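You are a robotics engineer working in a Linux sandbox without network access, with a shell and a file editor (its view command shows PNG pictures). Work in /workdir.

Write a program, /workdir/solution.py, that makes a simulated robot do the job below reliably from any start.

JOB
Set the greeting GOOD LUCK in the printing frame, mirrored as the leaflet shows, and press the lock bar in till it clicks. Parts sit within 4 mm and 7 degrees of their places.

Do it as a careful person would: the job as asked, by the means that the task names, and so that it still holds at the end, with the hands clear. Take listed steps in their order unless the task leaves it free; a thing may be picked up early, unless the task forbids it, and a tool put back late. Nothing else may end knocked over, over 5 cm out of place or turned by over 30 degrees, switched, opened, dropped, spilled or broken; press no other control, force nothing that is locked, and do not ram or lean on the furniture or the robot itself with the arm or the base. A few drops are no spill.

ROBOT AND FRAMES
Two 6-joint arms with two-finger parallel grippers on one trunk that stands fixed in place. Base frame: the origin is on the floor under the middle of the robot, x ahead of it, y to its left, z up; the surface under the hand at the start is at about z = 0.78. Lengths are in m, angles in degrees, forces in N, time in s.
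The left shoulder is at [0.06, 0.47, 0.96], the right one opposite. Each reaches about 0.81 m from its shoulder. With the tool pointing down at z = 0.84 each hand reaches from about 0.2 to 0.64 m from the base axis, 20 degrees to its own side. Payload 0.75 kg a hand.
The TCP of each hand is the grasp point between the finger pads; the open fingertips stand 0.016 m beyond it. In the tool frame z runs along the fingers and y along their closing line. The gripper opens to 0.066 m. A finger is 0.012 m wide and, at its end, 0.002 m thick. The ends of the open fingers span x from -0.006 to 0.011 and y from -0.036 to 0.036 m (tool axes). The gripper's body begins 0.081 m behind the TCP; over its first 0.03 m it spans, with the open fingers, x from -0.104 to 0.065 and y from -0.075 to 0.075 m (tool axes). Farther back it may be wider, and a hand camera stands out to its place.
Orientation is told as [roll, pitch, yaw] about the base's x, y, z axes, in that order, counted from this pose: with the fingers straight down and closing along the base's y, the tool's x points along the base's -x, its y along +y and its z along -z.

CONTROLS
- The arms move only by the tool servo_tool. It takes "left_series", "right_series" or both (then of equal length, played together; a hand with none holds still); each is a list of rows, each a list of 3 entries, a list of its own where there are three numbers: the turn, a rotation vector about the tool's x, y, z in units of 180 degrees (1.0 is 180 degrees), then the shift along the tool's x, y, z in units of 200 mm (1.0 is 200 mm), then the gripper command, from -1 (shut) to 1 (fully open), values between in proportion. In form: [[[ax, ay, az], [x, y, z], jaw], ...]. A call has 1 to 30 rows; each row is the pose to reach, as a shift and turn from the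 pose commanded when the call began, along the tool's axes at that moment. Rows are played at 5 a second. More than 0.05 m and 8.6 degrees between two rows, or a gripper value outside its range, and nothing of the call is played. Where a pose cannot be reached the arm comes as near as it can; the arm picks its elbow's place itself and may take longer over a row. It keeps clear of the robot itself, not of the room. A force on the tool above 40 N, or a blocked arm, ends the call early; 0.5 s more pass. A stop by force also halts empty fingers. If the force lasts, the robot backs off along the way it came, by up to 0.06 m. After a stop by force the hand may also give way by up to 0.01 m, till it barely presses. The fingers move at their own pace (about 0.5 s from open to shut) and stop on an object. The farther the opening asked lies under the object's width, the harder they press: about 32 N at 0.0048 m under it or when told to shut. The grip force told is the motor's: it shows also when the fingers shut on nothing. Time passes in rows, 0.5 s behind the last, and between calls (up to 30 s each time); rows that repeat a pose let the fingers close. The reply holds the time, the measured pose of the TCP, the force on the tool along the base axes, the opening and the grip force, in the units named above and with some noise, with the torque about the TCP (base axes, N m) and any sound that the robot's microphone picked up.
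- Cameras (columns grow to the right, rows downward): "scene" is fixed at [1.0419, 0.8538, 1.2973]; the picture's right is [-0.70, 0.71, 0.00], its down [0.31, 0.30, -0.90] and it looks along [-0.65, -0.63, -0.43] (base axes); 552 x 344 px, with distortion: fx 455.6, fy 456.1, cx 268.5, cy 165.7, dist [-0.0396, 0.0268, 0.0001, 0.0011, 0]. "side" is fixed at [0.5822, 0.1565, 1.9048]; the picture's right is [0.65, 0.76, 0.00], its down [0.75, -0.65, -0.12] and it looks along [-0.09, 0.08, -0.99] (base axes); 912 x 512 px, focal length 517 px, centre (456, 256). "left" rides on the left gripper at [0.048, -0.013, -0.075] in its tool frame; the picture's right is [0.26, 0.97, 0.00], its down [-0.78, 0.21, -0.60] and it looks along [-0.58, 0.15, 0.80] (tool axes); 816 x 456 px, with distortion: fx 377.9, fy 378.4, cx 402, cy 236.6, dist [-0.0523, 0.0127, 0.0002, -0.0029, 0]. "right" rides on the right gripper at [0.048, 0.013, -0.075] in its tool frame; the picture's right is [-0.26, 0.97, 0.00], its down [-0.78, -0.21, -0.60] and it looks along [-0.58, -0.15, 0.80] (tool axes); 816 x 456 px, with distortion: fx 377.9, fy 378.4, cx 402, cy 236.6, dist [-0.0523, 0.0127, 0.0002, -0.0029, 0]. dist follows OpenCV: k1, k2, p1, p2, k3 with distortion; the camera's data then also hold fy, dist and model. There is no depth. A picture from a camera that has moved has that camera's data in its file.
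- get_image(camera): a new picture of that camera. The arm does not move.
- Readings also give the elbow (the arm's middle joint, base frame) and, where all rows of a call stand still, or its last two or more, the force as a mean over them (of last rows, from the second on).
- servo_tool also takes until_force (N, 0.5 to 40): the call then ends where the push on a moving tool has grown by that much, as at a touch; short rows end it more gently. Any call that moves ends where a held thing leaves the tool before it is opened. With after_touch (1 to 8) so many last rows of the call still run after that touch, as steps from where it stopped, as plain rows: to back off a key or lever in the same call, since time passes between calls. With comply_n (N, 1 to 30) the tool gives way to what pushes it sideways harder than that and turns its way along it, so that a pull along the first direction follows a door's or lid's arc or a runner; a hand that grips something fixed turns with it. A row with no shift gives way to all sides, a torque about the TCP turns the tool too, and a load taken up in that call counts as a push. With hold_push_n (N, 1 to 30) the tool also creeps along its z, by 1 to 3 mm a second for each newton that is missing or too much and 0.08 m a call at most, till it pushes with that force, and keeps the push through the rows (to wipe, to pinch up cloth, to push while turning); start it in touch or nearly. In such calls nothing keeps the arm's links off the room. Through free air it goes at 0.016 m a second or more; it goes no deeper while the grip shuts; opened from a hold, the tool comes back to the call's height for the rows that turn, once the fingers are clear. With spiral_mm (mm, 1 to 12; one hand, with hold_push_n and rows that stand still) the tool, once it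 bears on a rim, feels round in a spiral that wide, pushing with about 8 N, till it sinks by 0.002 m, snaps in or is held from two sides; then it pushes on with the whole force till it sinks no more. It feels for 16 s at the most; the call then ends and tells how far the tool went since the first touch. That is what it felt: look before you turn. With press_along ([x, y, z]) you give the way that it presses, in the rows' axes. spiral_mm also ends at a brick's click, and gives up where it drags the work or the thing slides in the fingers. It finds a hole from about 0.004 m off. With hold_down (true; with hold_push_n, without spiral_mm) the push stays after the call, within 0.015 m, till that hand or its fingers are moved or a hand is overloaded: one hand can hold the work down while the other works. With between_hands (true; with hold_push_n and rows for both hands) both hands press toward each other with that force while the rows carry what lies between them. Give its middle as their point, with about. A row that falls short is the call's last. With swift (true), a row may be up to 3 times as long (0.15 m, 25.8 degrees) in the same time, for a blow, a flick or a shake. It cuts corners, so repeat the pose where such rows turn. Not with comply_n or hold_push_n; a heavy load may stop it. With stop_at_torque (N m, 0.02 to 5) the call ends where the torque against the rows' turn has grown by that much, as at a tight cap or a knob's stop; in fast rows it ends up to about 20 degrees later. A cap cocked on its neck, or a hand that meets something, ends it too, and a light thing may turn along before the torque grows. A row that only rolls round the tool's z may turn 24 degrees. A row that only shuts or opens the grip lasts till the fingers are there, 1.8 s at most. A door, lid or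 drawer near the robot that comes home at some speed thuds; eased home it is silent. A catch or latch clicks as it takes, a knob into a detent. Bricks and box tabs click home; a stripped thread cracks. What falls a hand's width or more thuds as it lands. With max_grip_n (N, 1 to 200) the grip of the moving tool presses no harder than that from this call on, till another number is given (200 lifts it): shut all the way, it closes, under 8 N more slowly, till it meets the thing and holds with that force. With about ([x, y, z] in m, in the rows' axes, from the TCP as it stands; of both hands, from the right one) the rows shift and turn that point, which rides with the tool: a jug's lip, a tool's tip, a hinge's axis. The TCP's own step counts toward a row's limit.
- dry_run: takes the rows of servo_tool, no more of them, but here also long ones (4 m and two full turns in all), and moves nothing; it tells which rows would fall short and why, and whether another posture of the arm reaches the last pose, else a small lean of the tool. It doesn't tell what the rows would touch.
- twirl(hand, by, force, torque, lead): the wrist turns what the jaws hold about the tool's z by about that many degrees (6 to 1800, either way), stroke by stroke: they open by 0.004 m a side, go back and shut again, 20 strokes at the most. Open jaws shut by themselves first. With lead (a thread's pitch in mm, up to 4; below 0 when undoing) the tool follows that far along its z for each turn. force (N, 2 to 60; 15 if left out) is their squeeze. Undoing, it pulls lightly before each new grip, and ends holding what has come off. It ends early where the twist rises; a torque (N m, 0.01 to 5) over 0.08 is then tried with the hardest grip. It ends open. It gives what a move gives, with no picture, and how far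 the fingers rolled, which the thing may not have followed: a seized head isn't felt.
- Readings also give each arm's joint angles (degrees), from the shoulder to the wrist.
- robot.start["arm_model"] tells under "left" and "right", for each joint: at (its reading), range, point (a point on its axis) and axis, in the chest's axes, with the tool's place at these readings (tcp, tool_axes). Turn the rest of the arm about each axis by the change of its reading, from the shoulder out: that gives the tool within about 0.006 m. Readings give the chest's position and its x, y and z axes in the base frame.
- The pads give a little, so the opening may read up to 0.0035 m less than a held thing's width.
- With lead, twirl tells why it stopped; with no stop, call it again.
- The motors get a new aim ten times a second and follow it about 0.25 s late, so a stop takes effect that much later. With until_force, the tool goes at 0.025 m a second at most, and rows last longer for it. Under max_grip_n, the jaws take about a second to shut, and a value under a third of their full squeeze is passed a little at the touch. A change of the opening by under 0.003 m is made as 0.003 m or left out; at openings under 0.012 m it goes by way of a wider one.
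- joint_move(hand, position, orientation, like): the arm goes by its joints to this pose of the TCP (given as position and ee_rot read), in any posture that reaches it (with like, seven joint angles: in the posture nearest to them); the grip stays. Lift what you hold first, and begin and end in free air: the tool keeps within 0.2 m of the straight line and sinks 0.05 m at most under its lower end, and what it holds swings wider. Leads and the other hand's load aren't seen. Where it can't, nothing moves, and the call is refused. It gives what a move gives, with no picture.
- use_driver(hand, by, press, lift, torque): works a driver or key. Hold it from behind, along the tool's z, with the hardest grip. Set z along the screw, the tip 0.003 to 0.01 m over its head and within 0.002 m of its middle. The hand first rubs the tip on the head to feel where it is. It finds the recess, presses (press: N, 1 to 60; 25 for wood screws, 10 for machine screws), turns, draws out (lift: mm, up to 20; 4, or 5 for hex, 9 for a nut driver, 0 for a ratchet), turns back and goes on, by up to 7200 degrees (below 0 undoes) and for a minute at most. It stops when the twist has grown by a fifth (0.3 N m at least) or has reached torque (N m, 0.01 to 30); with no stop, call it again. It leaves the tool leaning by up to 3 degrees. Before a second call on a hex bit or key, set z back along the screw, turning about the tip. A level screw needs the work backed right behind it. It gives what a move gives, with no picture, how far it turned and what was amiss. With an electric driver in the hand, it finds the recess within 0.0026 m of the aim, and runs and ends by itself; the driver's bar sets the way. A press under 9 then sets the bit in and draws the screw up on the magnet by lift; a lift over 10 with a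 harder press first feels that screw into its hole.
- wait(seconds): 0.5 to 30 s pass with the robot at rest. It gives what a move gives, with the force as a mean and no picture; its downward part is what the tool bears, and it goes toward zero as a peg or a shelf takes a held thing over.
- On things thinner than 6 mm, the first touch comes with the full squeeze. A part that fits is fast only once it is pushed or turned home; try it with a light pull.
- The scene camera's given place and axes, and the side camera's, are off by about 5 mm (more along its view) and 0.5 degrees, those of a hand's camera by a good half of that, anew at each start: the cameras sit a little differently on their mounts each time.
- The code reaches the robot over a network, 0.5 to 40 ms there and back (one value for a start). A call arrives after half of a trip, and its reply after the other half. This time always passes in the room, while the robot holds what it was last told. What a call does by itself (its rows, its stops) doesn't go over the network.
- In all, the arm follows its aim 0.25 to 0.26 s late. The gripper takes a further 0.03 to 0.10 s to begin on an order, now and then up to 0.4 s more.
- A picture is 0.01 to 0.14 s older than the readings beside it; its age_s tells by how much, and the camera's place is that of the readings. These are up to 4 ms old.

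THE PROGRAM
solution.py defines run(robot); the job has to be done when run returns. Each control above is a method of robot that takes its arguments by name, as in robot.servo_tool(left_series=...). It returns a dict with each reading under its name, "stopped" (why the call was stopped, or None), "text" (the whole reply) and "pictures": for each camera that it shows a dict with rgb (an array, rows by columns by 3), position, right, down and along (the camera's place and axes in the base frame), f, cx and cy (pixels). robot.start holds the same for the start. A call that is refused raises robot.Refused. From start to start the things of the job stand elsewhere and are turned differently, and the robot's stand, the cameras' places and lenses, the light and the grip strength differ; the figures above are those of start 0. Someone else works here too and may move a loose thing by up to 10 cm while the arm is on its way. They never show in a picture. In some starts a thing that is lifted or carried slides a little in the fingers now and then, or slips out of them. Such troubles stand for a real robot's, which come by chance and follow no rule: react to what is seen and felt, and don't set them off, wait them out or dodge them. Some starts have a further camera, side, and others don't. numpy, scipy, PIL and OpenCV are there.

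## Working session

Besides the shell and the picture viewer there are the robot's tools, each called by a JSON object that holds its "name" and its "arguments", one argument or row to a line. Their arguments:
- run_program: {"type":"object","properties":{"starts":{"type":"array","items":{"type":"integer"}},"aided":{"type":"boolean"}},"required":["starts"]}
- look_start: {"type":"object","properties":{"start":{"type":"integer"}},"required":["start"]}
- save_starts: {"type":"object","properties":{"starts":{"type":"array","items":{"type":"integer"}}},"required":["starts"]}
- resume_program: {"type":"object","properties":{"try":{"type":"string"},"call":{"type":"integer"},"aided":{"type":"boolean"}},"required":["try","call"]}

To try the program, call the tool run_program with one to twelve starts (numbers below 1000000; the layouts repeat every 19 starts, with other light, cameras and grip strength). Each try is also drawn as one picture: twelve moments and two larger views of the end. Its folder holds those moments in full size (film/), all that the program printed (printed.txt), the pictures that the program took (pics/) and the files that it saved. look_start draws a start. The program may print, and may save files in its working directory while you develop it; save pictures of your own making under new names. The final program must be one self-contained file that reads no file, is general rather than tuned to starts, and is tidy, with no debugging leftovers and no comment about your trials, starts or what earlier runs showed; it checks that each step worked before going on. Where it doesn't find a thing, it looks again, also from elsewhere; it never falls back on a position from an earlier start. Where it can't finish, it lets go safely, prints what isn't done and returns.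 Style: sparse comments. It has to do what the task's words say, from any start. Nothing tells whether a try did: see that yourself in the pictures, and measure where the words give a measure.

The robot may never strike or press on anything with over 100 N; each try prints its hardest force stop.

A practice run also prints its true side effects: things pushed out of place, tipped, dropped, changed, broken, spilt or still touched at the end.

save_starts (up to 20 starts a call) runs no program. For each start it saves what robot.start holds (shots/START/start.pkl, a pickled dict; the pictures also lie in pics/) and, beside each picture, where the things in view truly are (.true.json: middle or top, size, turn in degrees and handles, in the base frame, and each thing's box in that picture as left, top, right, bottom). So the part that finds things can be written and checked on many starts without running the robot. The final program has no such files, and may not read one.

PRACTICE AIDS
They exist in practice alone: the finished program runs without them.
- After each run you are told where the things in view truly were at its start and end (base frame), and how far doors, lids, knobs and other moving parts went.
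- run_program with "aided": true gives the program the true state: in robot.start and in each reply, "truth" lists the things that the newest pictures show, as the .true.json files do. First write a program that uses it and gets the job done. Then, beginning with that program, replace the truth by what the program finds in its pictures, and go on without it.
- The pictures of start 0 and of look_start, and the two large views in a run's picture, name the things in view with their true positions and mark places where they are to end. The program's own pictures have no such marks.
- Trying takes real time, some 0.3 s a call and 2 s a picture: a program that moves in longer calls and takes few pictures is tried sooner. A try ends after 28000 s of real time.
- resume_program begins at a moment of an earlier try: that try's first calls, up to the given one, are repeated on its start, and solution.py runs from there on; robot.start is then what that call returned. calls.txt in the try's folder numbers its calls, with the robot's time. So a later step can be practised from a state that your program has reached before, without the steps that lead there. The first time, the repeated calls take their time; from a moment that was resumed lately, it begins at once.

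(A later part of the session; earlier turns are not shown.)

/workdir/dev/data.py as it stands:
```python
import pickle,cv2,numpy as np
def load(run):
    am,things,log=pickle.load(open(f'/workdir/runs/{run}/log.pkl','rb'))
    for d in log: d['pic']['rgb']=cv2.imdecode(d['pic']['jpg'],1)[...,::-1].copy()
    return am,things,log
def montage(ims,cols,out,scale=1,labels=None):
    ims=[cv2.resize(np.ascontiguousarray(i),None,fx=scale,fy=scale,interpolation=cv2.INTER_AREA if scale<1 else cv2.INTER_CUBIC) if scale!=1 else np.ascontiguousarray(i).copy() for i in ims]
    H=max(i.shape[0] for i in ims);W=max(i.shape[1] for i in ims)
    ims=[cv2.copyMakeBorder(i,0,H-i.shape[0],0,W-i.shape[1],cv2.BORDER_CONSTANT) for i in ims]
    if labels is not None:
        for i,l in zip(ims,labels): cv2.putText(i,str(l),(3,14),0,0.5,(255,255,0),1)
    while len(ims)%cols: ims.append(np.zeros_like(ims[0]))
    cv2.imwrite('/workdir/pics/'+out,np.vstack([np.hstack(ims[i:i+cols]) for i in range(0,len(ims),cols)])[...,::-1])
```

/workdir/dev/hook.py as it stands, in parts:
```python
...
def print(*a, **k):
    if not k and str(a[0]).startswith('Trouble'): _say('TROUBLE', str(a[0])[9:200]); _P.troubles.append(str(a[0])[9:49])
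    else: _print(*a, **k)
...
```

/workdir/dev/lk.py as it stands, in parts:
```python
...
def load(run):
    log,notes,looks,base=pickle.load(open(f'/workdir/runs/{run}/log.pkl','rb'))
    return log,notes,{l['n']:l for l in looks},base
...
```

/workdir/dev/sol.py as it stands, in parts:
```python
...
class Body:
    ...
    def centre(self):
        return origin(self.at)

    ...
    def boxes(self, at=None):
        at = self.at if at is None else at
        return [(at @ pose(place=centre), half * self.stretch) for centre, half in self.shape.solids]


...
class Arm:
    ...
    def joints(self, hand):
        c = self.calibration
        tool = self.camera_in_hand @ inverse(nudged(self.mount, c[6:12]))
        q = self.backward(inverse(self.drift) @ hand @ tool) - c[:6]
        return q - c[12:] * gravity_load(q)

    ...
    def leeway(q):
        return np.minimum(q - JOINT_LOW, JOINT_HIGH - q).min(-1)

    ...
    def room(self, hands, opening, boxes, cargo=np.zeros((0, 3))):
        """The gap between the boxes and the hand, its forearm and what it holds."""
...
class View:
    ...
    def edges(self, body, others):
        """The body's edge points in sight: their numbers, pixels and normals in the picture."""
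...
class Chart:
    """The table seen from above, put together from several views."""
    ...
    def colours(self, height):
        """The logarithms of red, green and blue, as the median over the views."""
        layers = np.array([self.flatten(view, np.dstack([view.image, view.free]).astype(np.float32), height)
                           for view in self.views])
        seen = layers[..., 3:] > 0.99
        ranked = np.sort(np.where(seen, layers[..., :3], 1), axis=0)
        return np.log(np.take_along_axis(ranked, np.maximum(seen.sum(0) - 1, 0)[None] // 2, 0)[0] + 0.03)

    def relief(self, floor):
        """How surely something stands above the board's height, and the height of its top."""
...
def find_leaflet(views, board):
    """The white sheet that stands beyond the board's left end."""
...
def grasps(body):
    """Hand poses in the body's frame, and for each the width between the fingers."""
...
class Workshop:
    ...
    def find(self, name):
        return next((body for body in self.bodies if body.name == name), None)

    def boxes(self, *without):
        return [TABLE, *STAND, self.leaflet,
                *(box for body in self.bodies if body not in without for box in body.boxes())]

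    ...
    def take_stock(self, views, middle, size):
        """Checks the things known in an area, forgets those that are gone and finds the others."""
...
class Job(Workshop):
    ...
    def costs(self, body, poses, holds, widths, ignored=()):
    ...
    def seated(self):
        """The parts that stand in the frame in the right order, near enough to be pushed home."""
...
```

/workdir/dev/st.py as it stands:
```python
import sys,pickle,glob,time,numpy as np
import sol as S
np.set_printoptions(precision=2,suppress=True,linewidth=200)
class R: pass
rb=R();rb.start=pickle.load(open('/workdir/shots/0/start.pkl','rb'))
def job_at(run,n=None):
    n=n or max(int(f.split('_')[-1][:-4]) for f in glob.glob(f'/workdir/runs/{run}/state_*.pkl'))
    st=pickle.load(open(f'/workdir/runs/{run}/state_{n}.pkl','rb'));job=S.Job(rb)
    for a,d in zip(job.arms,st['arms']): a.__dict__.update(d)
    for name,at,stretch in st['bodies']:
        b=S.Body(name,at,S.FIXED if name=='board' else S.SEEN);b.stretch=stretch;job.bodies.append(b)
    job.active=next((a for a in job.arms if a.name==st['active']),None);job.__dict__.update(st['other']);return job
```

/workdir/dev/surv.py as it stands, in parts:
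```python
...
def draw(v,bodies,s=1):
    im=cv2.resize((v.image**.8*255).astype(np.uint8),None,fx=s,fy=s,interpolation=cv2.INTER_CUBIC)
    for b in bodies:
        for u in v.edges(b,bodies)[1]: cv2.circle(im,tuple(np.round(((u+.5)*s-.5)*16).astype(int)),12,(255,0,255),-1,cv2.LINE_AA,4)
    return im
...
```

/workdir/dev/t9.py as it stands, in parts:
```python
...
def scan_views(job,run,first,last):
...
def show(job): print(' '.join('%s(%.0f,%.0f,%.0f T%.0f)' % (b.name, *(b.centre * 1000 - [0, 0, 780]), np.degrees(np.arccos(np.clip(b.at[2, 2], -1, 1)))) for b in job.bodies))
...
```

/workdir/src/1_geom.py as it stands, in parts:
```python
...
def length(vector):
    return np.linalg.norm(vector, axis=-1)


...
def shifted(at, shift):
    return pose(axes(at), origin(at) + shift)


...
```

```bash
cd /workdir; ls runs/017_start38 runs/017_start38/film | head -50 | tr '\n' ' '; cat runs/017_start38/printed.txt; for s in 54; do grep -E "RECOVER|plan|SHIFT|stock|TROUBLE" runs/017_start$s/trace.txt | sed 's/  */ /g' | cut -c1-335 | head -12; done
```

```text
runs/017_start38: calls.txt film film.png log.pkl pics printed.txt solution.py state_100.pkl state_118.pkl state_156.pkl state_173.pkl state_189.pkl state_208.pkl state_225.pkl state_237.pkl state_255.pkl state_271.pkl state_289.pkl state_309.pkl state_326.pkl state_340.pkl state_63.pkl state_84.pkl trace.txt  runs/017_start38/film: 00_0s.png 01_32s.png 02_67s.png 03_92s.png 04_116s.png 05_181s.png 06_243s.png 07_308s.png 08_402s.png 09_511s.png 10_671s.png 11_802s.png GOOD LUCK is set and the lock has clicked.
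cpu 186 calls 372 pics 95 1 ['the D is not where it was']
 63 126 stock 59s 26 board(395,46,5 T0) frame(482,32,14 T0) spacer(387,-21,18 T0) K(338,37,20 T0) D(344,-25,20 T0) O(486,-71,20 T0) T(402,200,20 T0) Q(339,201,20 T0) C(303,137,20 T0) P(459,-168,20 T0) G(466,150,20 T0) O(518,143,17 T23) L(297,289,20 T0) block(536,251,14 T8)
 63 126 SHIFT [482.1 31.8 794.1]
 76 178 SHIFTED [453.8 63.7 793.9] False
 76 178 plan 1.0s G left axis 1 lean 1 -> 1 [466.5 150.6 799.5] -> [447.9 165.3 799.5] stage
 90 202 plan 0.0s G left axis 1 lean 15 -> 15 [449.4 165.2 799.6] -> [490.3 34.9 804.4] SLOT
 110 240 plan 0.6s O right axis 1 lean 8 -> 8 [485.8 -71.4 799.6] -> [313.6 -41.9 799.5] stage
 125 269 plan 0.0s O left axis 1 lean 8 -> 8 [313.7 -42.4 799.7] -> [485.2 57.8 804.4] SLOT
 145 308 TROUBLE there is no way to move the O
 145 308 RECOVER [[518. 142.8 796.8]]
 158 341 stock 43s 5 board(395,46,5 T0) frame(454,63,14 T0) spacer(386,-21,17 T0) K(337,37,20 T0) D(344,-26,20 T0) T(402,200,20 T0) Q(338,201,20 T0) C(302,137,20 T0) P(459,-168,20 T0) O(518,143,16 T23) L(297,289,20 T0) G(490,35,25 T0) O(486,57,25 T0) block(537,250,13 T8) block(558,271,34 T8)
 158 341 TROUBLE there is no way to move the O
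 158 341 RECOVER [[518.2 142.6 796.2]]
```

View /workdir/runs/017_start48/film.png

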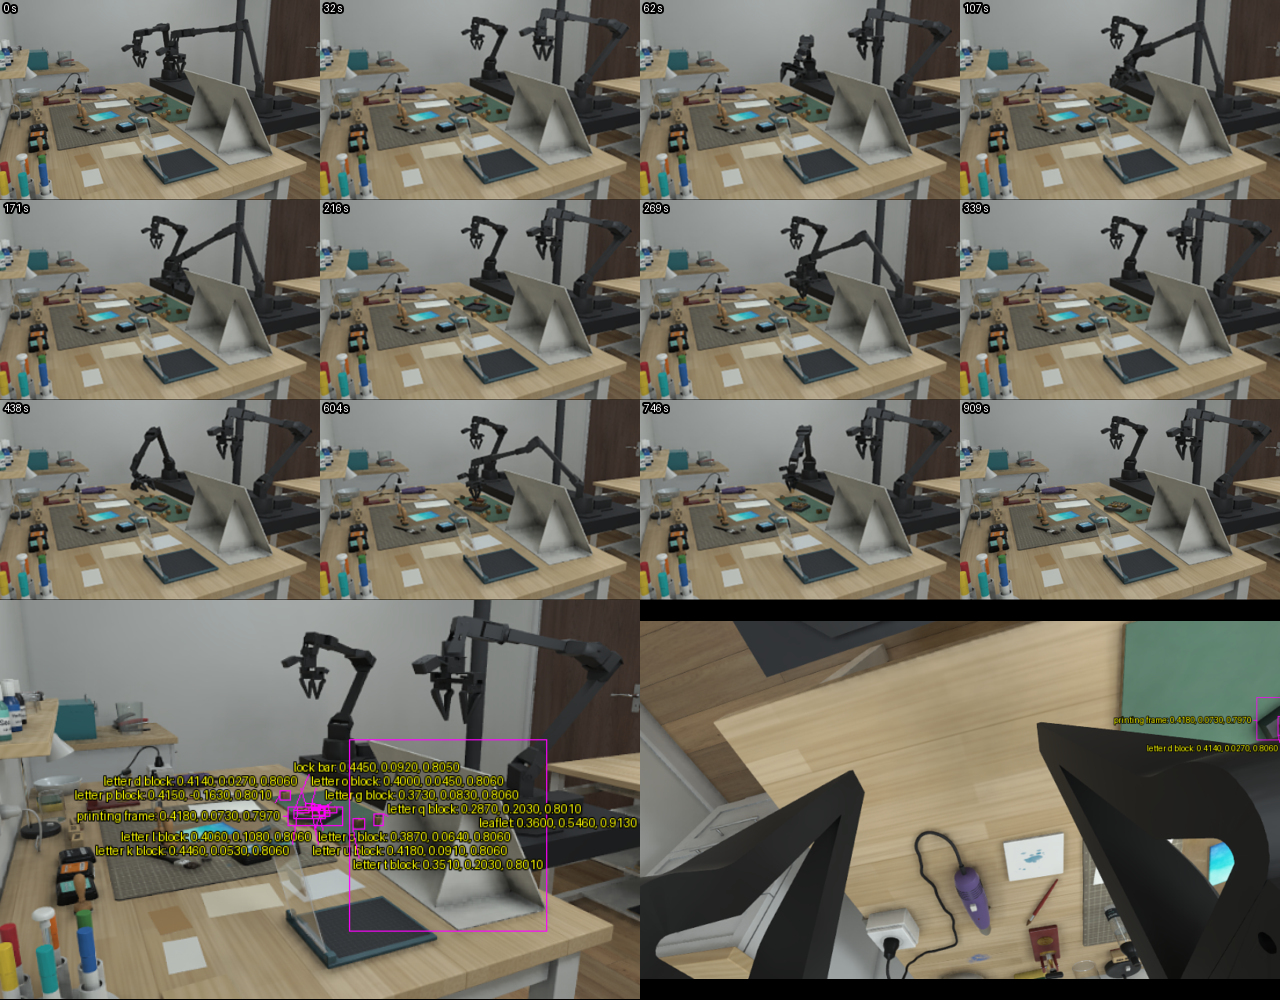

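```bash
cd /workdir/dev; export OMP_NUM_THREADS=1; cat > t16.py <<'EOF'
from st import *
job=job_at(sys.argv[1],int(sys.argv[2]));name=sys.argv[3]
print('leaflet',job.leaflet[0][:3,3],job.leaflet[1],job.leaflet[0][:3,:3].ravel())
b=[b for b in job.bodies if b.name==name and b not in job.seated()][0];print(b.at)
hands,widths=S.grasps(b);H=b.at@hands;boxes=job.boxes(b)
names=['T','P','p1','p2','leaf']+[x.name for x in job.bodies if x is not b for _ in x.boxes()]
c=job.costs(b,b.at[None],hands,widths)[:,0]
for a,arm in enumerate(job.arms):
  for k in np.argsort(H[:,2,2]):
    lean=np.degrees(np.arccos(-H[k,2,2]))
    lw=[np.degrees(arm.leeway(arm.joints(S.shifted(H[k],u*S.Z)))) for u in (0,.032)]
    if lean<56 and min(lw)>-6:
        g=[arm.room(H[k][None],widths[k]+.008,[x])[0] for x in boxes]
        print(arm.name,'ax',np.abs(hands[k,:3,1]).argmax(),'lean %.0f'%lean,'leeway',np.round(lw),names[np.argmin(g)],'%.1f'%(min(g)*1000),'cost %.1f'%c[a,k])
EOF
python3 t16.py 017_start54 145 O
```

```text
leaflet [0.39 0.55 0.91] [0.18 0.23 0.05] [ 0.5   0.   -0.87  0.    1.    0.    0.87  0.    0.5 ]
[[ 0.66  0.63  0.41  0.52]
 [-0.69  0.72 -0.01  0.14]
 [-0.3  -0.27  0.91  0.8 ]
 [ 0.    0.    0.    1.  ]]
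left ax 1 lean 16 leeway [1. 3.] leaf -2.8 cost inf
left ax 1 lean 16 leeway [3. 1.] leaf 0.1 cost inf
left ax 1 lean 16 leeway [6. 4.] leaf -1.1 cost inf
left ax 1 lean 16 leeway [10. 12.] leaf -1.9 cost inf
left ax 1 lean 19 leeway [10.  8.] leaf -5.6 cost inf
left ax 1 lean 19 leeway [16. 18.] leaf -5.1 cost inf
left ax 1 lean 25 leeway [15. 13.] leaf -5.7 cost inf
left ax 1 lean 25 leeway [20. 23.] leaf -4.9 cost inf
left ax 1 lean 31 leeway [22. 26.] leaf -14.7 cost inf
left ax 1 lean 31 leeway [21. 21.] leaf -15.0 cost inf
left ax 1 lean 37 leeway [12. 15.] leaf -15.5 cost inf
left ax 1 lean 37 leeway [12. 15.] leaf -15.6 cost inf
left ax 1 lean 44 leeway [7. 8.] leaf -22.5 cost inf
left ax 1 lean 44 leeway [7. 8.] leaf -22.7 cost inf
```

```bash
cd /workdir/dev; export OMP_NUM_THREADS=1; cat > t17.py <<'EOF'
import glob,json,numpy as np,lk,pickle
from st import job_at
def corner(t,b):
    a=np.radians(t['yaw']+90);c=np.array(t['centre'][:2])-.21*np.array([-np.sin(a),np.cos(a)])-.076*np.array([np.cos(a),np.sin(a)])
    return np.round((c-b[:2])*1000),t['yaw']+90
for run in sorted(glob.glob('/workdir/runs/01[67]_*')):
    run=run.split('/')[-1];log=lk.load(run)[0];T={}
    for n,kw,r in log[:70]:
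        for t in r.get('truth',[]): T[t['name']]=t
    j=job_at(run,63) if glob.glob(f'/workdir/runs/{run}/state_63.pkl') else job_at(run)
    print(run,int(run.split('start')[1])%19,corner(T['leaflet'],np.array(T['project board']['centre'])) if 'leaflet' in T else None,T.get('leaflet',{}).get('centre'),j.leaflet[0][:3,3],j.leaflet[1][2])
EOF
python3 t17.py; python3 - <<'EOF'
import glob,json,numpy as np
for d in sorted(glob.glob('/workdir/shots/*'),key=lambda s:int(s.split('/')[-1])):
    T={}
    for f in glob.glob(d+'/pics/*.true.json'):
        j=json.load(open(f))
        for t in (j if isinstance(j,list) else j.get('things',[])): T[t['name']]=t
    if 'leaflet' in T: print(d[-2:],{k:v for k,v in T['leaflet'].items() if k!='box'},T['project board'].get('centre',T['project board'].get('middle')))
EOF
```

```text
016_start19 0 (array([-82., 302.]), -3.0) [0.352, 0.508, 0.913] [0.32 0.51 0.91] 0.0085
016_start21 2 (array([-41., 299.]), 6.0) [0.454, 0.553, 0.913] [0.44 0.55 0.92] 0.0085
016_start27 8 (array([-71., 274.]), 0.0) [0.402, 0.384, 0.913] [0.38 0.38 0.92] 0.0085
016_start29 10 (array([-75., 290.]), -3.0) [0.359, 0.546, 0.913] [0.33 0.55 0.92] 0.0085
016_start33 14 (array([-76., 310.]), -4.0) [0.357, 0.445, 0.913] [0.34 0.45 0.91] 0.0085
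016_start35 16 (array([-34., 319.]), 7.0) [0.411, 0.584, 0.913] [0.39 0.58 0.92] 0.0085
017_start38 0 (array([-82., 302.]), -3.0) [0.352, 0.508, 0.913] [0.32 0.51 0.92] 0.0085
017_start39 1 (array([-46., 319.]), -1.0) [0.431, 0.528, 0.913] [0.41 0.53 0.92] 0.0085
017_start46 8 (array([-71., 274.]), 0.0) [0.402, 0.384, 0.913] [0.38 0.38 0.92] 0.0085
017_start48 10 (array([-74., 290.]), -3.0) [0.36, 0.546, 0.913] [0.34 0.55 0.92] 0.0085
017_start52 14 (array([-76., 310.]), -4.0) [0.357, 0.445, 0.913] [0.34 0.45 0.92] 0.0085
017_start54 16 (array([-34., 319.]), 7.0) [0.411, 0.584, 0.913] [0.39 0.55 0.91] 0.05
```

```bash
cd /workdir/dev; export OMP_NUM_THREADS=1; cat t9.py; cat rec.py | head -40; cat t5.py | head -40
```

```text
# stock on a recorded scan: t9.py run state first last middle-name radius [forget]
from st import *
import lk
from rec import unpack
def scan_views(job,run,first,last):
    log,notes,looks,base=lk.load(run);V=[]
    for k,(n,kw,r) in enumerate(log):
        if first<=k+base<=last and 'refused' not in r:
            if n=='get_image':
                a=job.arms[kw['camera']=='right'];a.drift=np.eye(4);V.append(S.View(a,unpack(r)['pictures'][a.name]));V[-1].mask_hand(a.cargo())
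            else:
                for a in job.arms: a.read(r)
    return V
def show(job): print(' '.join('%s(%.0f,%.0f,%.0f T%.0f)' % (b.name, *(b.centre * 1000 - [0, 0, 780]), np.degrees(np.arccos(np.clip(b.at[2, 2], -1, 1)))) for b in job.bodies))
if __name__=='__main__':
  for forget in (0,1,2):
    job=job_at('015_start11',415);V=scan_views(job,'015_start11',392,404);f=job.find('frame');c=f.centre
    if forget: job.bodies=[b for b in job.bodies if b not in job.contents()+[f]*(forget>1)]
    t=time.time();job.take_stock(V,c,(.14,.14));print(len(V),time.time()-t);show(job);print([(b.name,(job.slot_error(b,k)*[1e3,1e3,1e3,57,57,57]).round(1)) for k,b in enumerate(job.seated())])
import pickle,cv2,numpy as np,json,glob
def loadlog(run):
    log,notes=pickle.load(open(f'/workdir/runs/{run}/log.pkl','rb'))[:2]
    return log,notes
def unpack(r):
    r=dict(r)
    if r.get('pictures'): r['pictures']={k:dict(p,rgb=cv2.imdecode(p['rgb'],1)) for k,p in r['pictures'].items()}
    return r
def truth(n):
    th={}
    for f in sorted(glob.glob(f'/workdir/shots/{n%19}/pics/*.true.json')):
        for t in json.load(open(f))['things']:
            nm=t['name'];nm=nm[7].upper() if nm.startswith('letter') else {'printing frame':'frame','project board':'board','spacer bar':'spacer','lock bar':'lock'}.get(nm,nm)
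            th[(nm,tuple(t['centre']))]=dict(t,name=nm)
    return list(th.values())
from surv import *
import pickle
for n in map(int,sys.argv[1:]):
    arms,V=calibrated(n);board=S.find_board(V[:8]);lf=S.find_leaflet(V[:8],board)
    board.anchor=S.shifted(board.at,(.7845-board.centre[2])*S.Z);board.doubt[2]=.0003
    S.refine(V,[board],[],(4,3,2,2),True,list(arms.values()),S.match_features(V))
    t=time.time()
    w=S.Workshop.__new__(S.Workshop);w.bodies=[board];w.arms=list(arms.values());w.note_leaflet(V);board.expect(board.at,S.FIXED);w.take_stock(V,board.centre+[.02,0,0],(.4,.68));found=w.bodies[1:]
    compare(n,found,V,[board]);print('  t %.0f'%(time.time()-t),board.centre*1000,lf is not None)
    pickle.dump(({h:(a.calibration,a.camera_in_hand) for h,a in arms.items()},[v.at for v in V]),open(f'cache_{RUNS[n]}.pkl','wb'))
    pickle.dump([(b.name,b.at,b.stretch) for b in [board,S.find_leaflet(V,board)]+found],open(f'world_{n}.pkl','wb'))
    del V,arms
```

```bash
cd /workdir/dev; export OMP_NUM_THREADS=1; sed -i 's/;V\[-1\].mask_hand(a.cargo())//' t9.py; cat > t18.py <<'EOF'
from t9 import *
from data import montage
import cv2
run=sys.argv[1];job=job_at(run,63);V=scan_views(job,run,0,63);board=job.find('board')
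old=S.support
def sup(v,b,o):
    r=old(v,b,o);print('support',r,b.centre*1000,np.degrees(np.arctan2(-b.at[0,1],b.at[1,1])));global B;B=b;return r
S.support=sup
S.find_leaflet(V[:8],board);S.find_leaflet(V,board)
vs=sorted(V,key=lambda v:-len(v.edges(B,[])[0]))[:4]
montage([lk.draw(v,[B]) for v in vs],2,'m.png',1,[str(V.index(v)) for v in vs])
EOF
python3 t18.py 017_start54
```

```text
support (np.float64(0.8983050847457628), 59) [341.4 364.6 781.5] 7.527600425737209
support (np.float64(0.6268793380260468), 100) [341.6 366.1 781.3] 4.5942673261989055
```

View /workdir/pics/m.png

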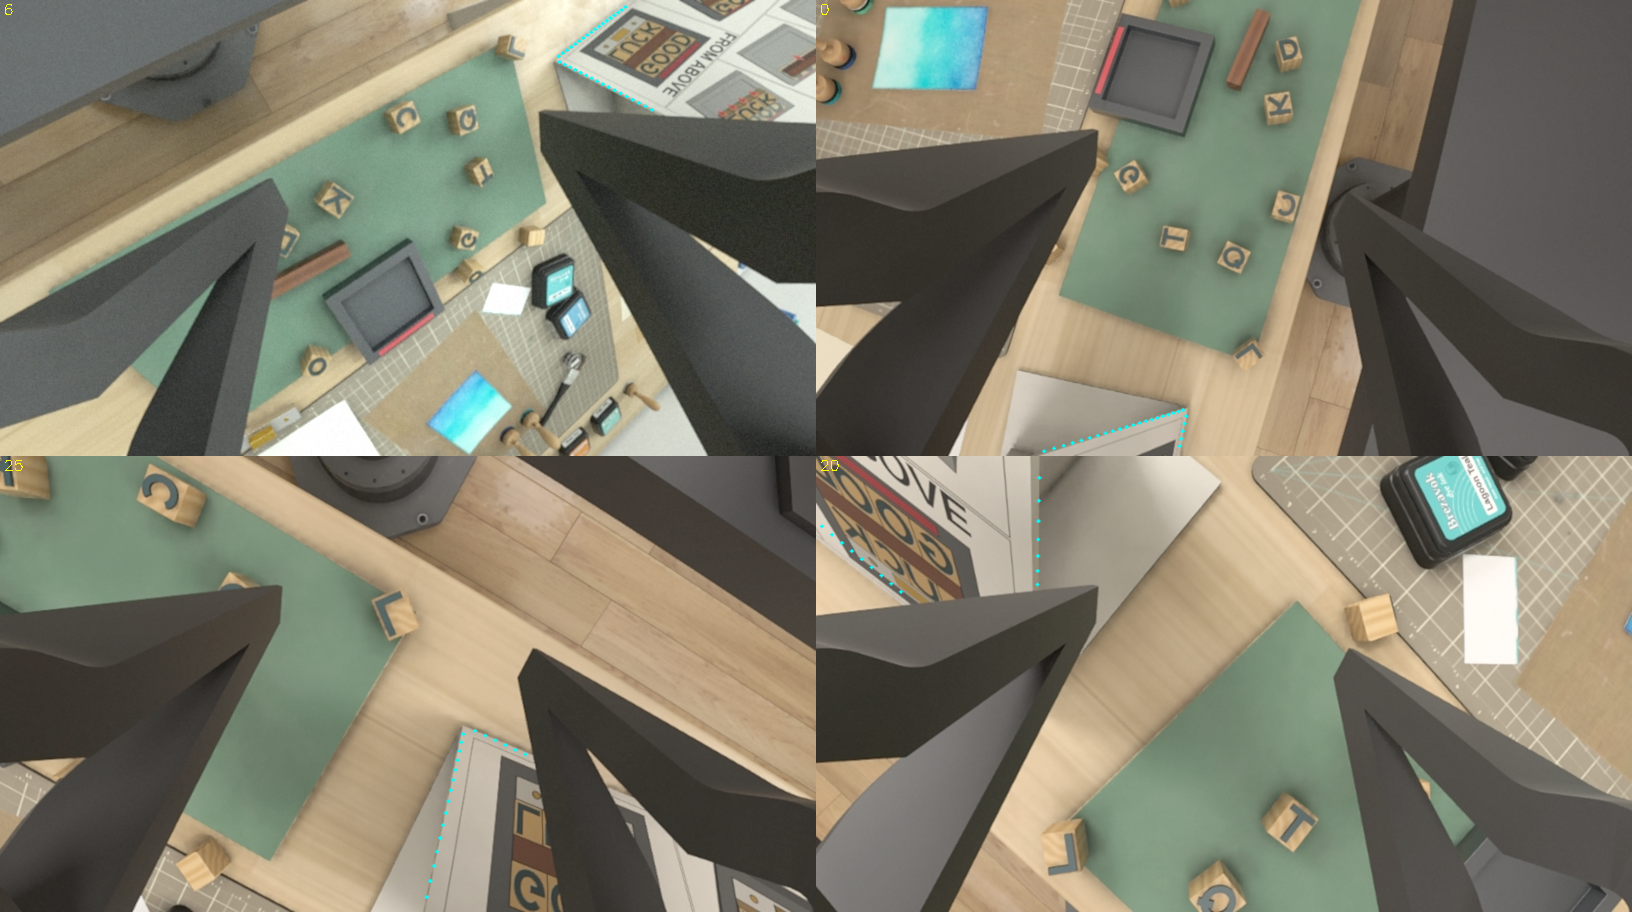

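```bash
cd /workdir/runs; cat > ../dev/tr.sh <<'EOF'
#!/bin/bash
# tr.sh run from to [width]
awk -v a=$2 -v b=$3 '$1>=a && $1<=b' /workdir/runs/$1/trace.txt | grep -v STEP | sed 's/look [0-9.]*s drift \[[^]]*\]/L/; s/  */ /g; s/\[ /[/g; s/\. / /g; s/\.\]/]/g' | cut -c1-${4:-170}
EOF
chmod +x ../dev/tr.sh; for s in 38 46; do grep -n TROUBLE 017_start$s/trace.txt; done; ../dev/tr.sh 017_start38 118 175 | grep -v -E "line|grip"; echo; ../dev/tr.sh 017_start46 93 175 | grep -v -E "line|grip"
```

```text
85: 176   422 TROUBLE the D is not where it was
75: 138   285 TROUBLE the O has slipped in the fingers
86: 149   299 TROUBLE the O is not where it was
 118 258 L | O [-0.3 -0.1 0.3 -0 0 -1 ] s0.99/76 | slot [-0.5 -0.5 0.2 -0 -0 -0.6]
 131 292 stock 11s 5 board(344,6,5 T0) frame(378,4,14 T0) spacer(468,112,9 T2) lock(461,-90,17 T86) K(275,-107,19 T0) Q(280,158,20 T0) L(273,84,20 T0) T(344,159,20 T0) P(
 131 292 plan 2.8s block left axis 2 lean 16 -> 15 [482.7 32 790.9] -> [263.7 4.1 799.7] stage
 133 308 L | block [1.2 -0.4 3.1 0.8 0.7 -0.7] s0.98/24
 139 318 L | fr [-1.2 0.2 -0.2] | held [0.4 -0 -0.1 -0.1 -0.8 0.2] s0.05/20
 156 358 stock 15s 5 board(344,6,5 T0) frame(379,6,14 T0) spacer(468,112,8 T2) lock(461,-90,17 T86) K(275,-107,19 T0) Q(280,158,20 T0) L(273,84,20 T0) T(344,159,20 T0) P(
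 156 358 plan 1.1s D right axis 1 lean 45 -> 45 [263 2.5 800.1] -> [263.7 4.1 799.5] stage
 160 389 L | fr [-0.8 -0.7 -0.2] | D [-0.4 -0.7 -0.4 -0 -0 -0.1] s0.87/99
 167 404 L | fr [0.9 0.8 0.6] | held [-0.5 -0 -0.2 0 0.5 0 ] s1.00/71
 173 412 L | D [-1 0.4 -0 0.1 -0 1 ] s1.00/81
 173 412 plan 0.1s D left axis 1 lean 1 -> 1 [262.4 4.8 799.5] -> [408.4 38.6 804.4] SLOT

 94 207 L | G [-1.1 -0.8 0.2 0.1 0 -0.6] s0.97/79 | slot [-0.3 -0.5 0.2 0 0.1 -0.2]
 94 207 plan 1.0s O left axis 1 lean 8 -> 8 [431.4 104.1 800.2] -> [313 -12.4 799.5] stage
 97 219 L | O [0.4 -0.1 -0.6 -0.1 -0 0.4] s1.00/77
 104 233 L | held [0 -0 -0.3 -0.1 -0.2 0 ] s0.95/69
 110 240 L | O [0.2 0.4 -0 0 -0 -0.1] s0.99/80
 110 240 plan 0.0s O right axis 1 lean 8 -> 8 [312.6 -11 799.5] -> [505.3 -105.6 804.3] SLOT
 113 250 L | O [0.1 -0.2 0 -0.1 -0 -0.1] s1.00/78
 119 259 L | frame [-0.2 -0.1 0 0 0 0.1] s0.76/109 | held [-0 0 -0.3 0.1 -0.5 -0.1] s0.90/70 | slot [-4 -2 36.2 0 -0.4 0.1]
 123 264 L | held [-0 -0 0 -0 -0 0.1] s0.96/70 | slot [-1.7 -2.2 1.6 -0.1 -0.1 -0.1]
 128 270 L | O [0.3 0.1 0.2 0 0.1 0.1] s0.99/82 | slot [-0.6 -0.4 0.2 -0.1 -0 -0.1]
 128 270 plan 0.0s O right axis 1 lean 24 -> 8 [515.4 -339 795.4] -> [511.6 -83.3 804.4] SLOT
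 130 273 L | O [-0.1 -0.3 -0.7 0.1 1.1 -0.1] s0.98/81
 138 285 L | frame [-0.3 -0 0 -0 -0 0.1] s0.81/107 | held [0 0 0 0 0 0] s0.42/67 | slot [-3.2 -1.5 36.5 0.2 1.7 -0.3]
 138 285 TROUBLE the O has slipped in the fingers
 138 285 RECOVER [[479 -85.8 793.9]]
 142 291 L | held [0 0 0 0 0 0] s0.52/67
 149 299 L | O [-0 0 0 -0 -0 0] s0.28/81
 149 299 TROUBLE the O is not where it was
 149 299 RECOVER [[479 -85.8 793.9]
 161 318 stock 34s 5 board(392,-103,5 T0) frame(479,-86,14 T0) spacer(335,-274,17 T0) lock(296,-218,18 T90) Q(333,51,19 T0) T(397,50,19 T0) U(426,-207,20 T0) D(376,-4,20 
 172 371 stock 34s 5 board(392,-103,5 T0) frame(479,-86,14 T0) spacer(335,-274,17 T0) lock(296,-218,18 T90) Q(333,51,19 T0) T(397,50,19 T0) U(426,-207,20 T0) D(376,-4,20 
 172 371 plan 2.7s O right axis 0 lean 37 -> 53 [413.9 -164.2 801.6] -> [412.1 -163 799.5] stage
 174 406 L | O [0.1 0.3 0.2 0.1 -0.1 -0.9] s0.86/79
```

```bash
cd /workdir/dev; export OMP_NUM_THREADS=1; ./tr.sh 017_start46 129 137; ./tr.sh 017_start46 161 161 600;  python3 lk.py 017_start46 130 138 142 149; cp ../pics/m.png ../pics/m1.png; python3 lk.py 017_start38 133 139 173 176
```

```text
 130 273 L | O [-0.1 -0.3 -0.7 0.1 1.1 -0.1] s0.98/81
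 131 275 line 14 [-1.7 -0.6 -0.2 -0 0.1 0.3] F [-8 -1 2]
 132 276 line 2 [-0.2 0.1 0.3 0.2 -0.2 0.2] F [-10 -1 0]
 133 278 line 18 [-1.4 -0.8 -0.8 0.1 0.2 0.2] F [-0 0 2]
 134 279 line 2 [-0.3 -0.6 -0.6 0.1 0 0.2] F [-9 -2 2]
 135 280 grip 0.0 -> 24.8 F 32
 136 281 line 32 [-0.6 0.1 -1.7 -0.1 0.2 -0 ] F [2 -0 -4]
 161 318 stock 34s 5 board(392,-103,5 T0) frame(479,-86,14 T0) spacer(335,-274,17 T0) lock(296,-218,18 T90) Q(333,51,19 T0) T(397,50,19 T0) U(426,-207,20 T0) D(376,-4,20 T0) C(472,-208,20 T0) P(459,-317,20 T0) L(416,-56,20 T0) K(347,-369,15 T24) G(499,-127,25 T0) O(505,-105,25 T0)
138 letter o block 84 74.0 [ 5.3  1.8 -4.9]
142 letter o block 84 90.0 [5.8 4.9 1.7]
139 letter d block 93 -43.0 [ 5.1 -4.9 -2.3]
```

View /workdir/pics/m1.png

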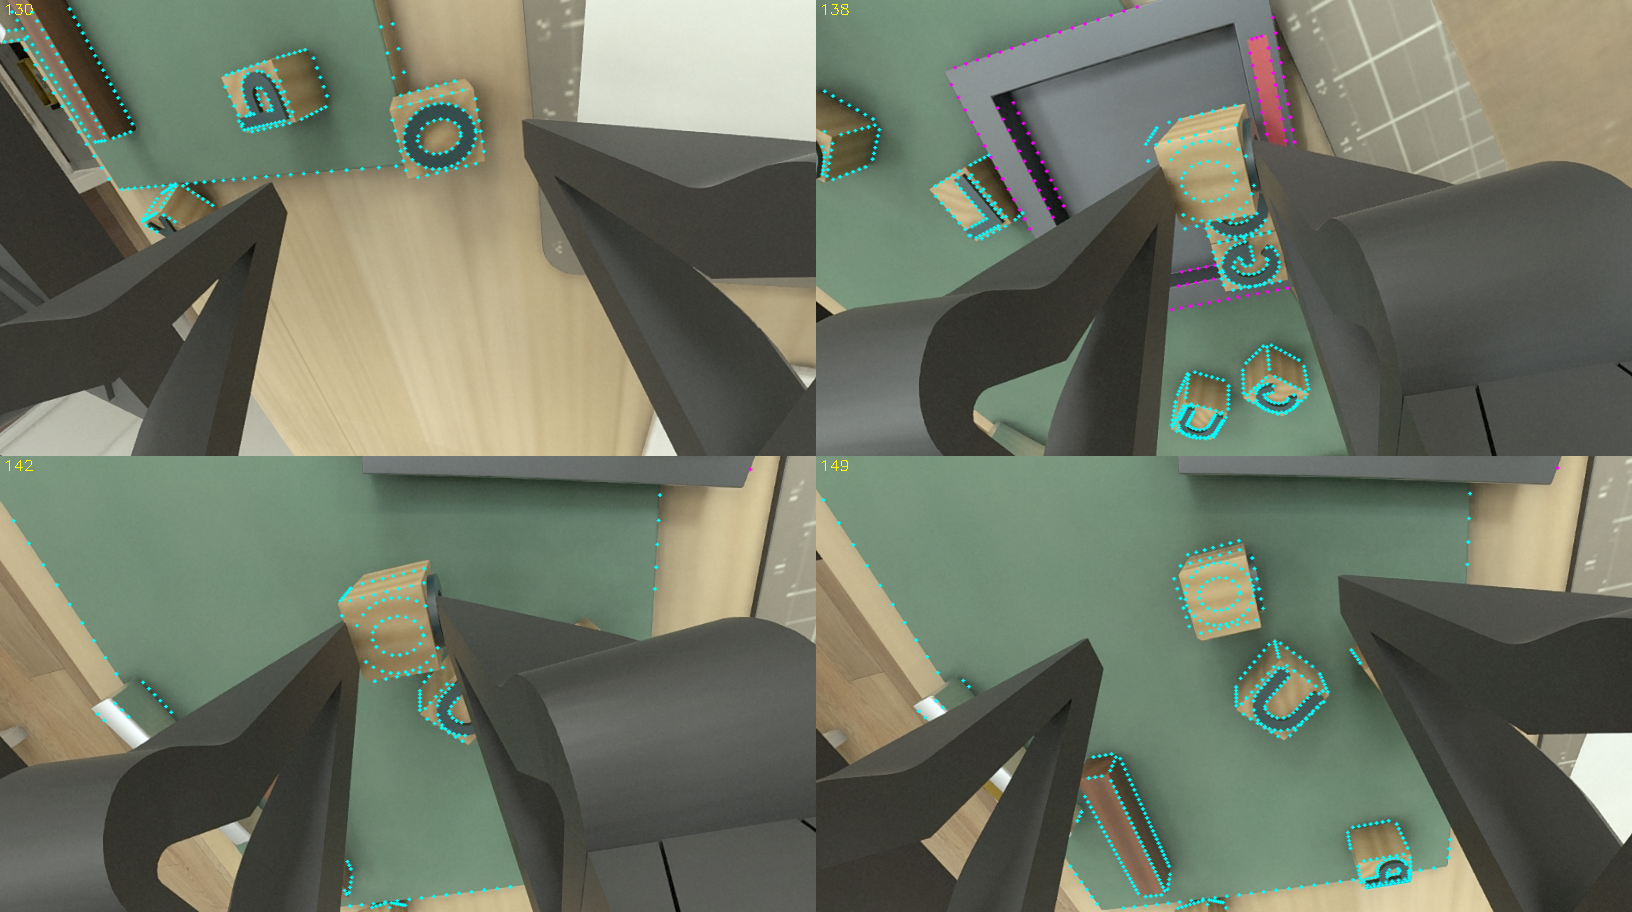

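View /workdir/pics/m.png

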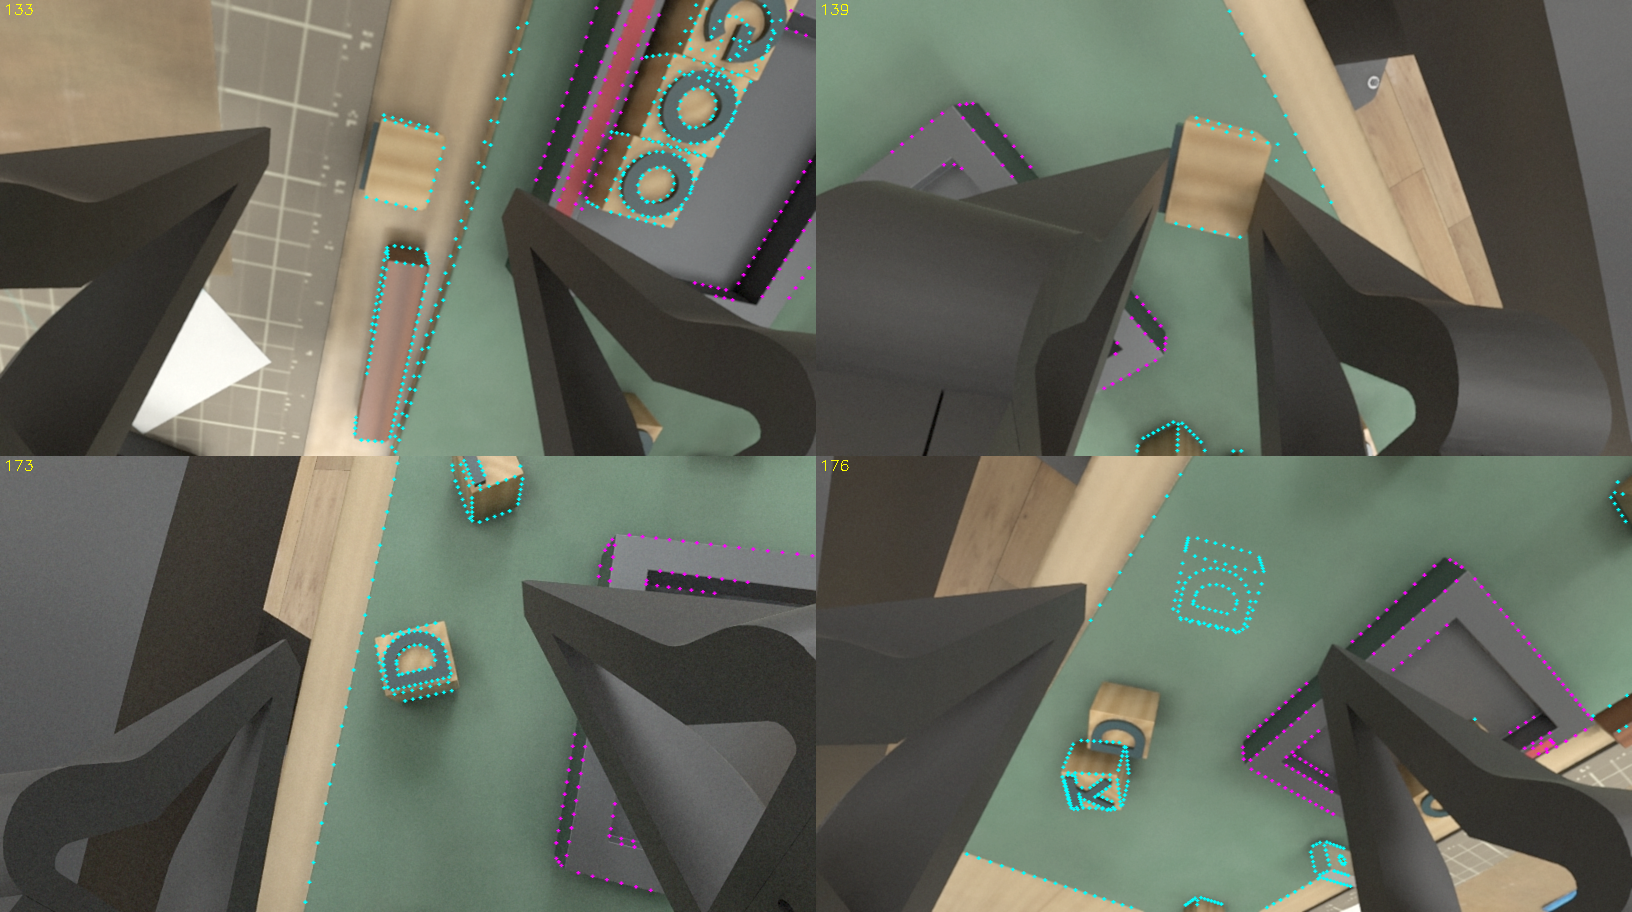

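```bash
cd /workdir/dev; export OMP_NUM_THREADS=1; cat > t19.py <<'EOF'
# t19.py run state first last x y radius [drop name]
from t9 import *
from data import montage
import cv2
run=sys.argv[1];st,a,b=map(int,sys.argv[2:5]);c=np.r_[float(sys.argv[5]),float(sys.argv[6]),795]/1000;r=float(sys.argv[7])
job=job_at(run,st);V=scan_views(job,run,a,b)
if len(sys.argv)>8: job.bodies=[x for x in job.bodies if S.length(x.centre[:2]-c[:2])>float(sys.argv[8]) or x.name=='board']
fb=S.find_block;se=S.search
def find_block(v,ce,o):
    t=time.time();x=fb(v,ce,o);print('cand',(ce*1000).round(),x and (x.name,(x.centre*1000).round()),L,'%.1fs'%(time.time()-t));L.clear();return x
L=[]
def search(*a,**k):
    x=se(*a,**k);L.append(round(float(x[1]),2));return x
S.find_block,S.search=find_block,search
t=time.time();job.take_stock(V,c,(2*r,2*r));print(len(V),time.time()-t);show(job)
ims=[lk.draw(v,job.bodies) for v in V]
ch=S.Chart(V,c,(2*r,2*r),.0015);raised,tops=ch.relief(.78);col=np.exp(ch.colours(.802))
im=np.hstack([np.dstack([np.clip(raised*600,0,255)]*3),np.clip(col*255,0,255)]).astype(np.uint8)
ims.append(cv2.resize(im,(816,456)))
montage(ims,3,'m.png',.7,list('123456'))
EOF
python3 t19.py 017_start46 172 150 161 414 -164 0.12 .02
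```

```text
cand [ 407. -171.  803.] ('D', array([ 414., -165.,  801.])) [0.98] 1.5s
cand [419. -78. 793.] ('block', array([414., -72., 796.])) [0.49, 0.5] 1.7s
cand [ 485. -198.  796.] ('C', array([ 472., -208.,  800.])) [0.5] 0.8s
cand [ 533. -144.  793.] ('block', array([ 533., -143.,  798.])) [0.46, 0.42] 0.9s
cand [401. -54. 798.] None [0.32, 0.33] 0.9s
cand [ 412. -217.  798.] ('block', array([ 421., -210.,  797.])) [0.46, 0.58] 1.4s
cand [ 533. -283.  793.] None [0.32, 0.32] 0.7s
cand [ 533. -232.  793.] None [0.35, 0.22] 0.7s
cand [ 479. -129.  793.] None [0.35, 0.49] 1.3s
cand [ 409. -199.  791.] None [0.28, 0.49] 1.7s
cand [ 475. -226.  798.] None [0.33, 0.35] 1.2s
cand [ 349. -261.  793.] None [0.43, 0.41] 1.0s
cand [ 533. -265.  793.] None [0.3, 0.3] 1.0s
cand [ 347. -283.  793.] ('block', array([ 338., -293.,  794.])) [0.48, 0.35] 1.1s
cand [ 491. -276.  801.] None [0.21, 0.28] 0.9s
cand [ 445. -196.  788.] None [0.42, 0.46] 1.1s
cand [ 533. -214.  793.] None [0.44, 0.32] 0.7s
cand [ 349. -241.  791.] ('block', array([ 340., -241.,  794.])) [0.53, 0.46] 1.1s
cand [ 443. -216.  798.] ('block', array([ 435., -212.,  795.])) [0.46, 0.47] 1.4s
cand [ 532. -123.  791.] None [0.0, 0.0] 0.5s
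cand [ 491. -219.  806.] None [0.35, 0.45] 1.7s
cand [502. -87. 803.] None [0.25, 0.3] 1.0s
cand [ 533. -196.  793.] ('block', array([ 544., -189.,  797.])) [0.46, 0.33] 0.7s
cand [ 463. -192.  786.] None [0.4, 0.22] 1.6s
cand [ 323. -238.  793.] None [0.43, 0.43] 1.3s
cand [ 526. -249.  796.] None [0.24, 0.16] 0.9s
cand [ 323. -270.  793.] None [0.4, 0.33] 0.9s
5 37.61204290390015
board(392,-103,5 T0) frame(479,-86,14 T0) spacer(335,-274,17 T0) lock(296,-218,18 T90) Q(333,51,19 T0) T(397,50,19 T0) U(426,-207,20 T0) D(376,-4,20 T0) C(472,-208,20 T0) P(459,-317,20 T0) L(416,-56,20 T0) K(347,-369,15 T24) G(499,-127,25 T0) O(505,-105,25 T0) block(551,-76,20 T0) block(555,-51,16 T16) block(543,-101,14 T7) block(531,-147,20 T0)
```

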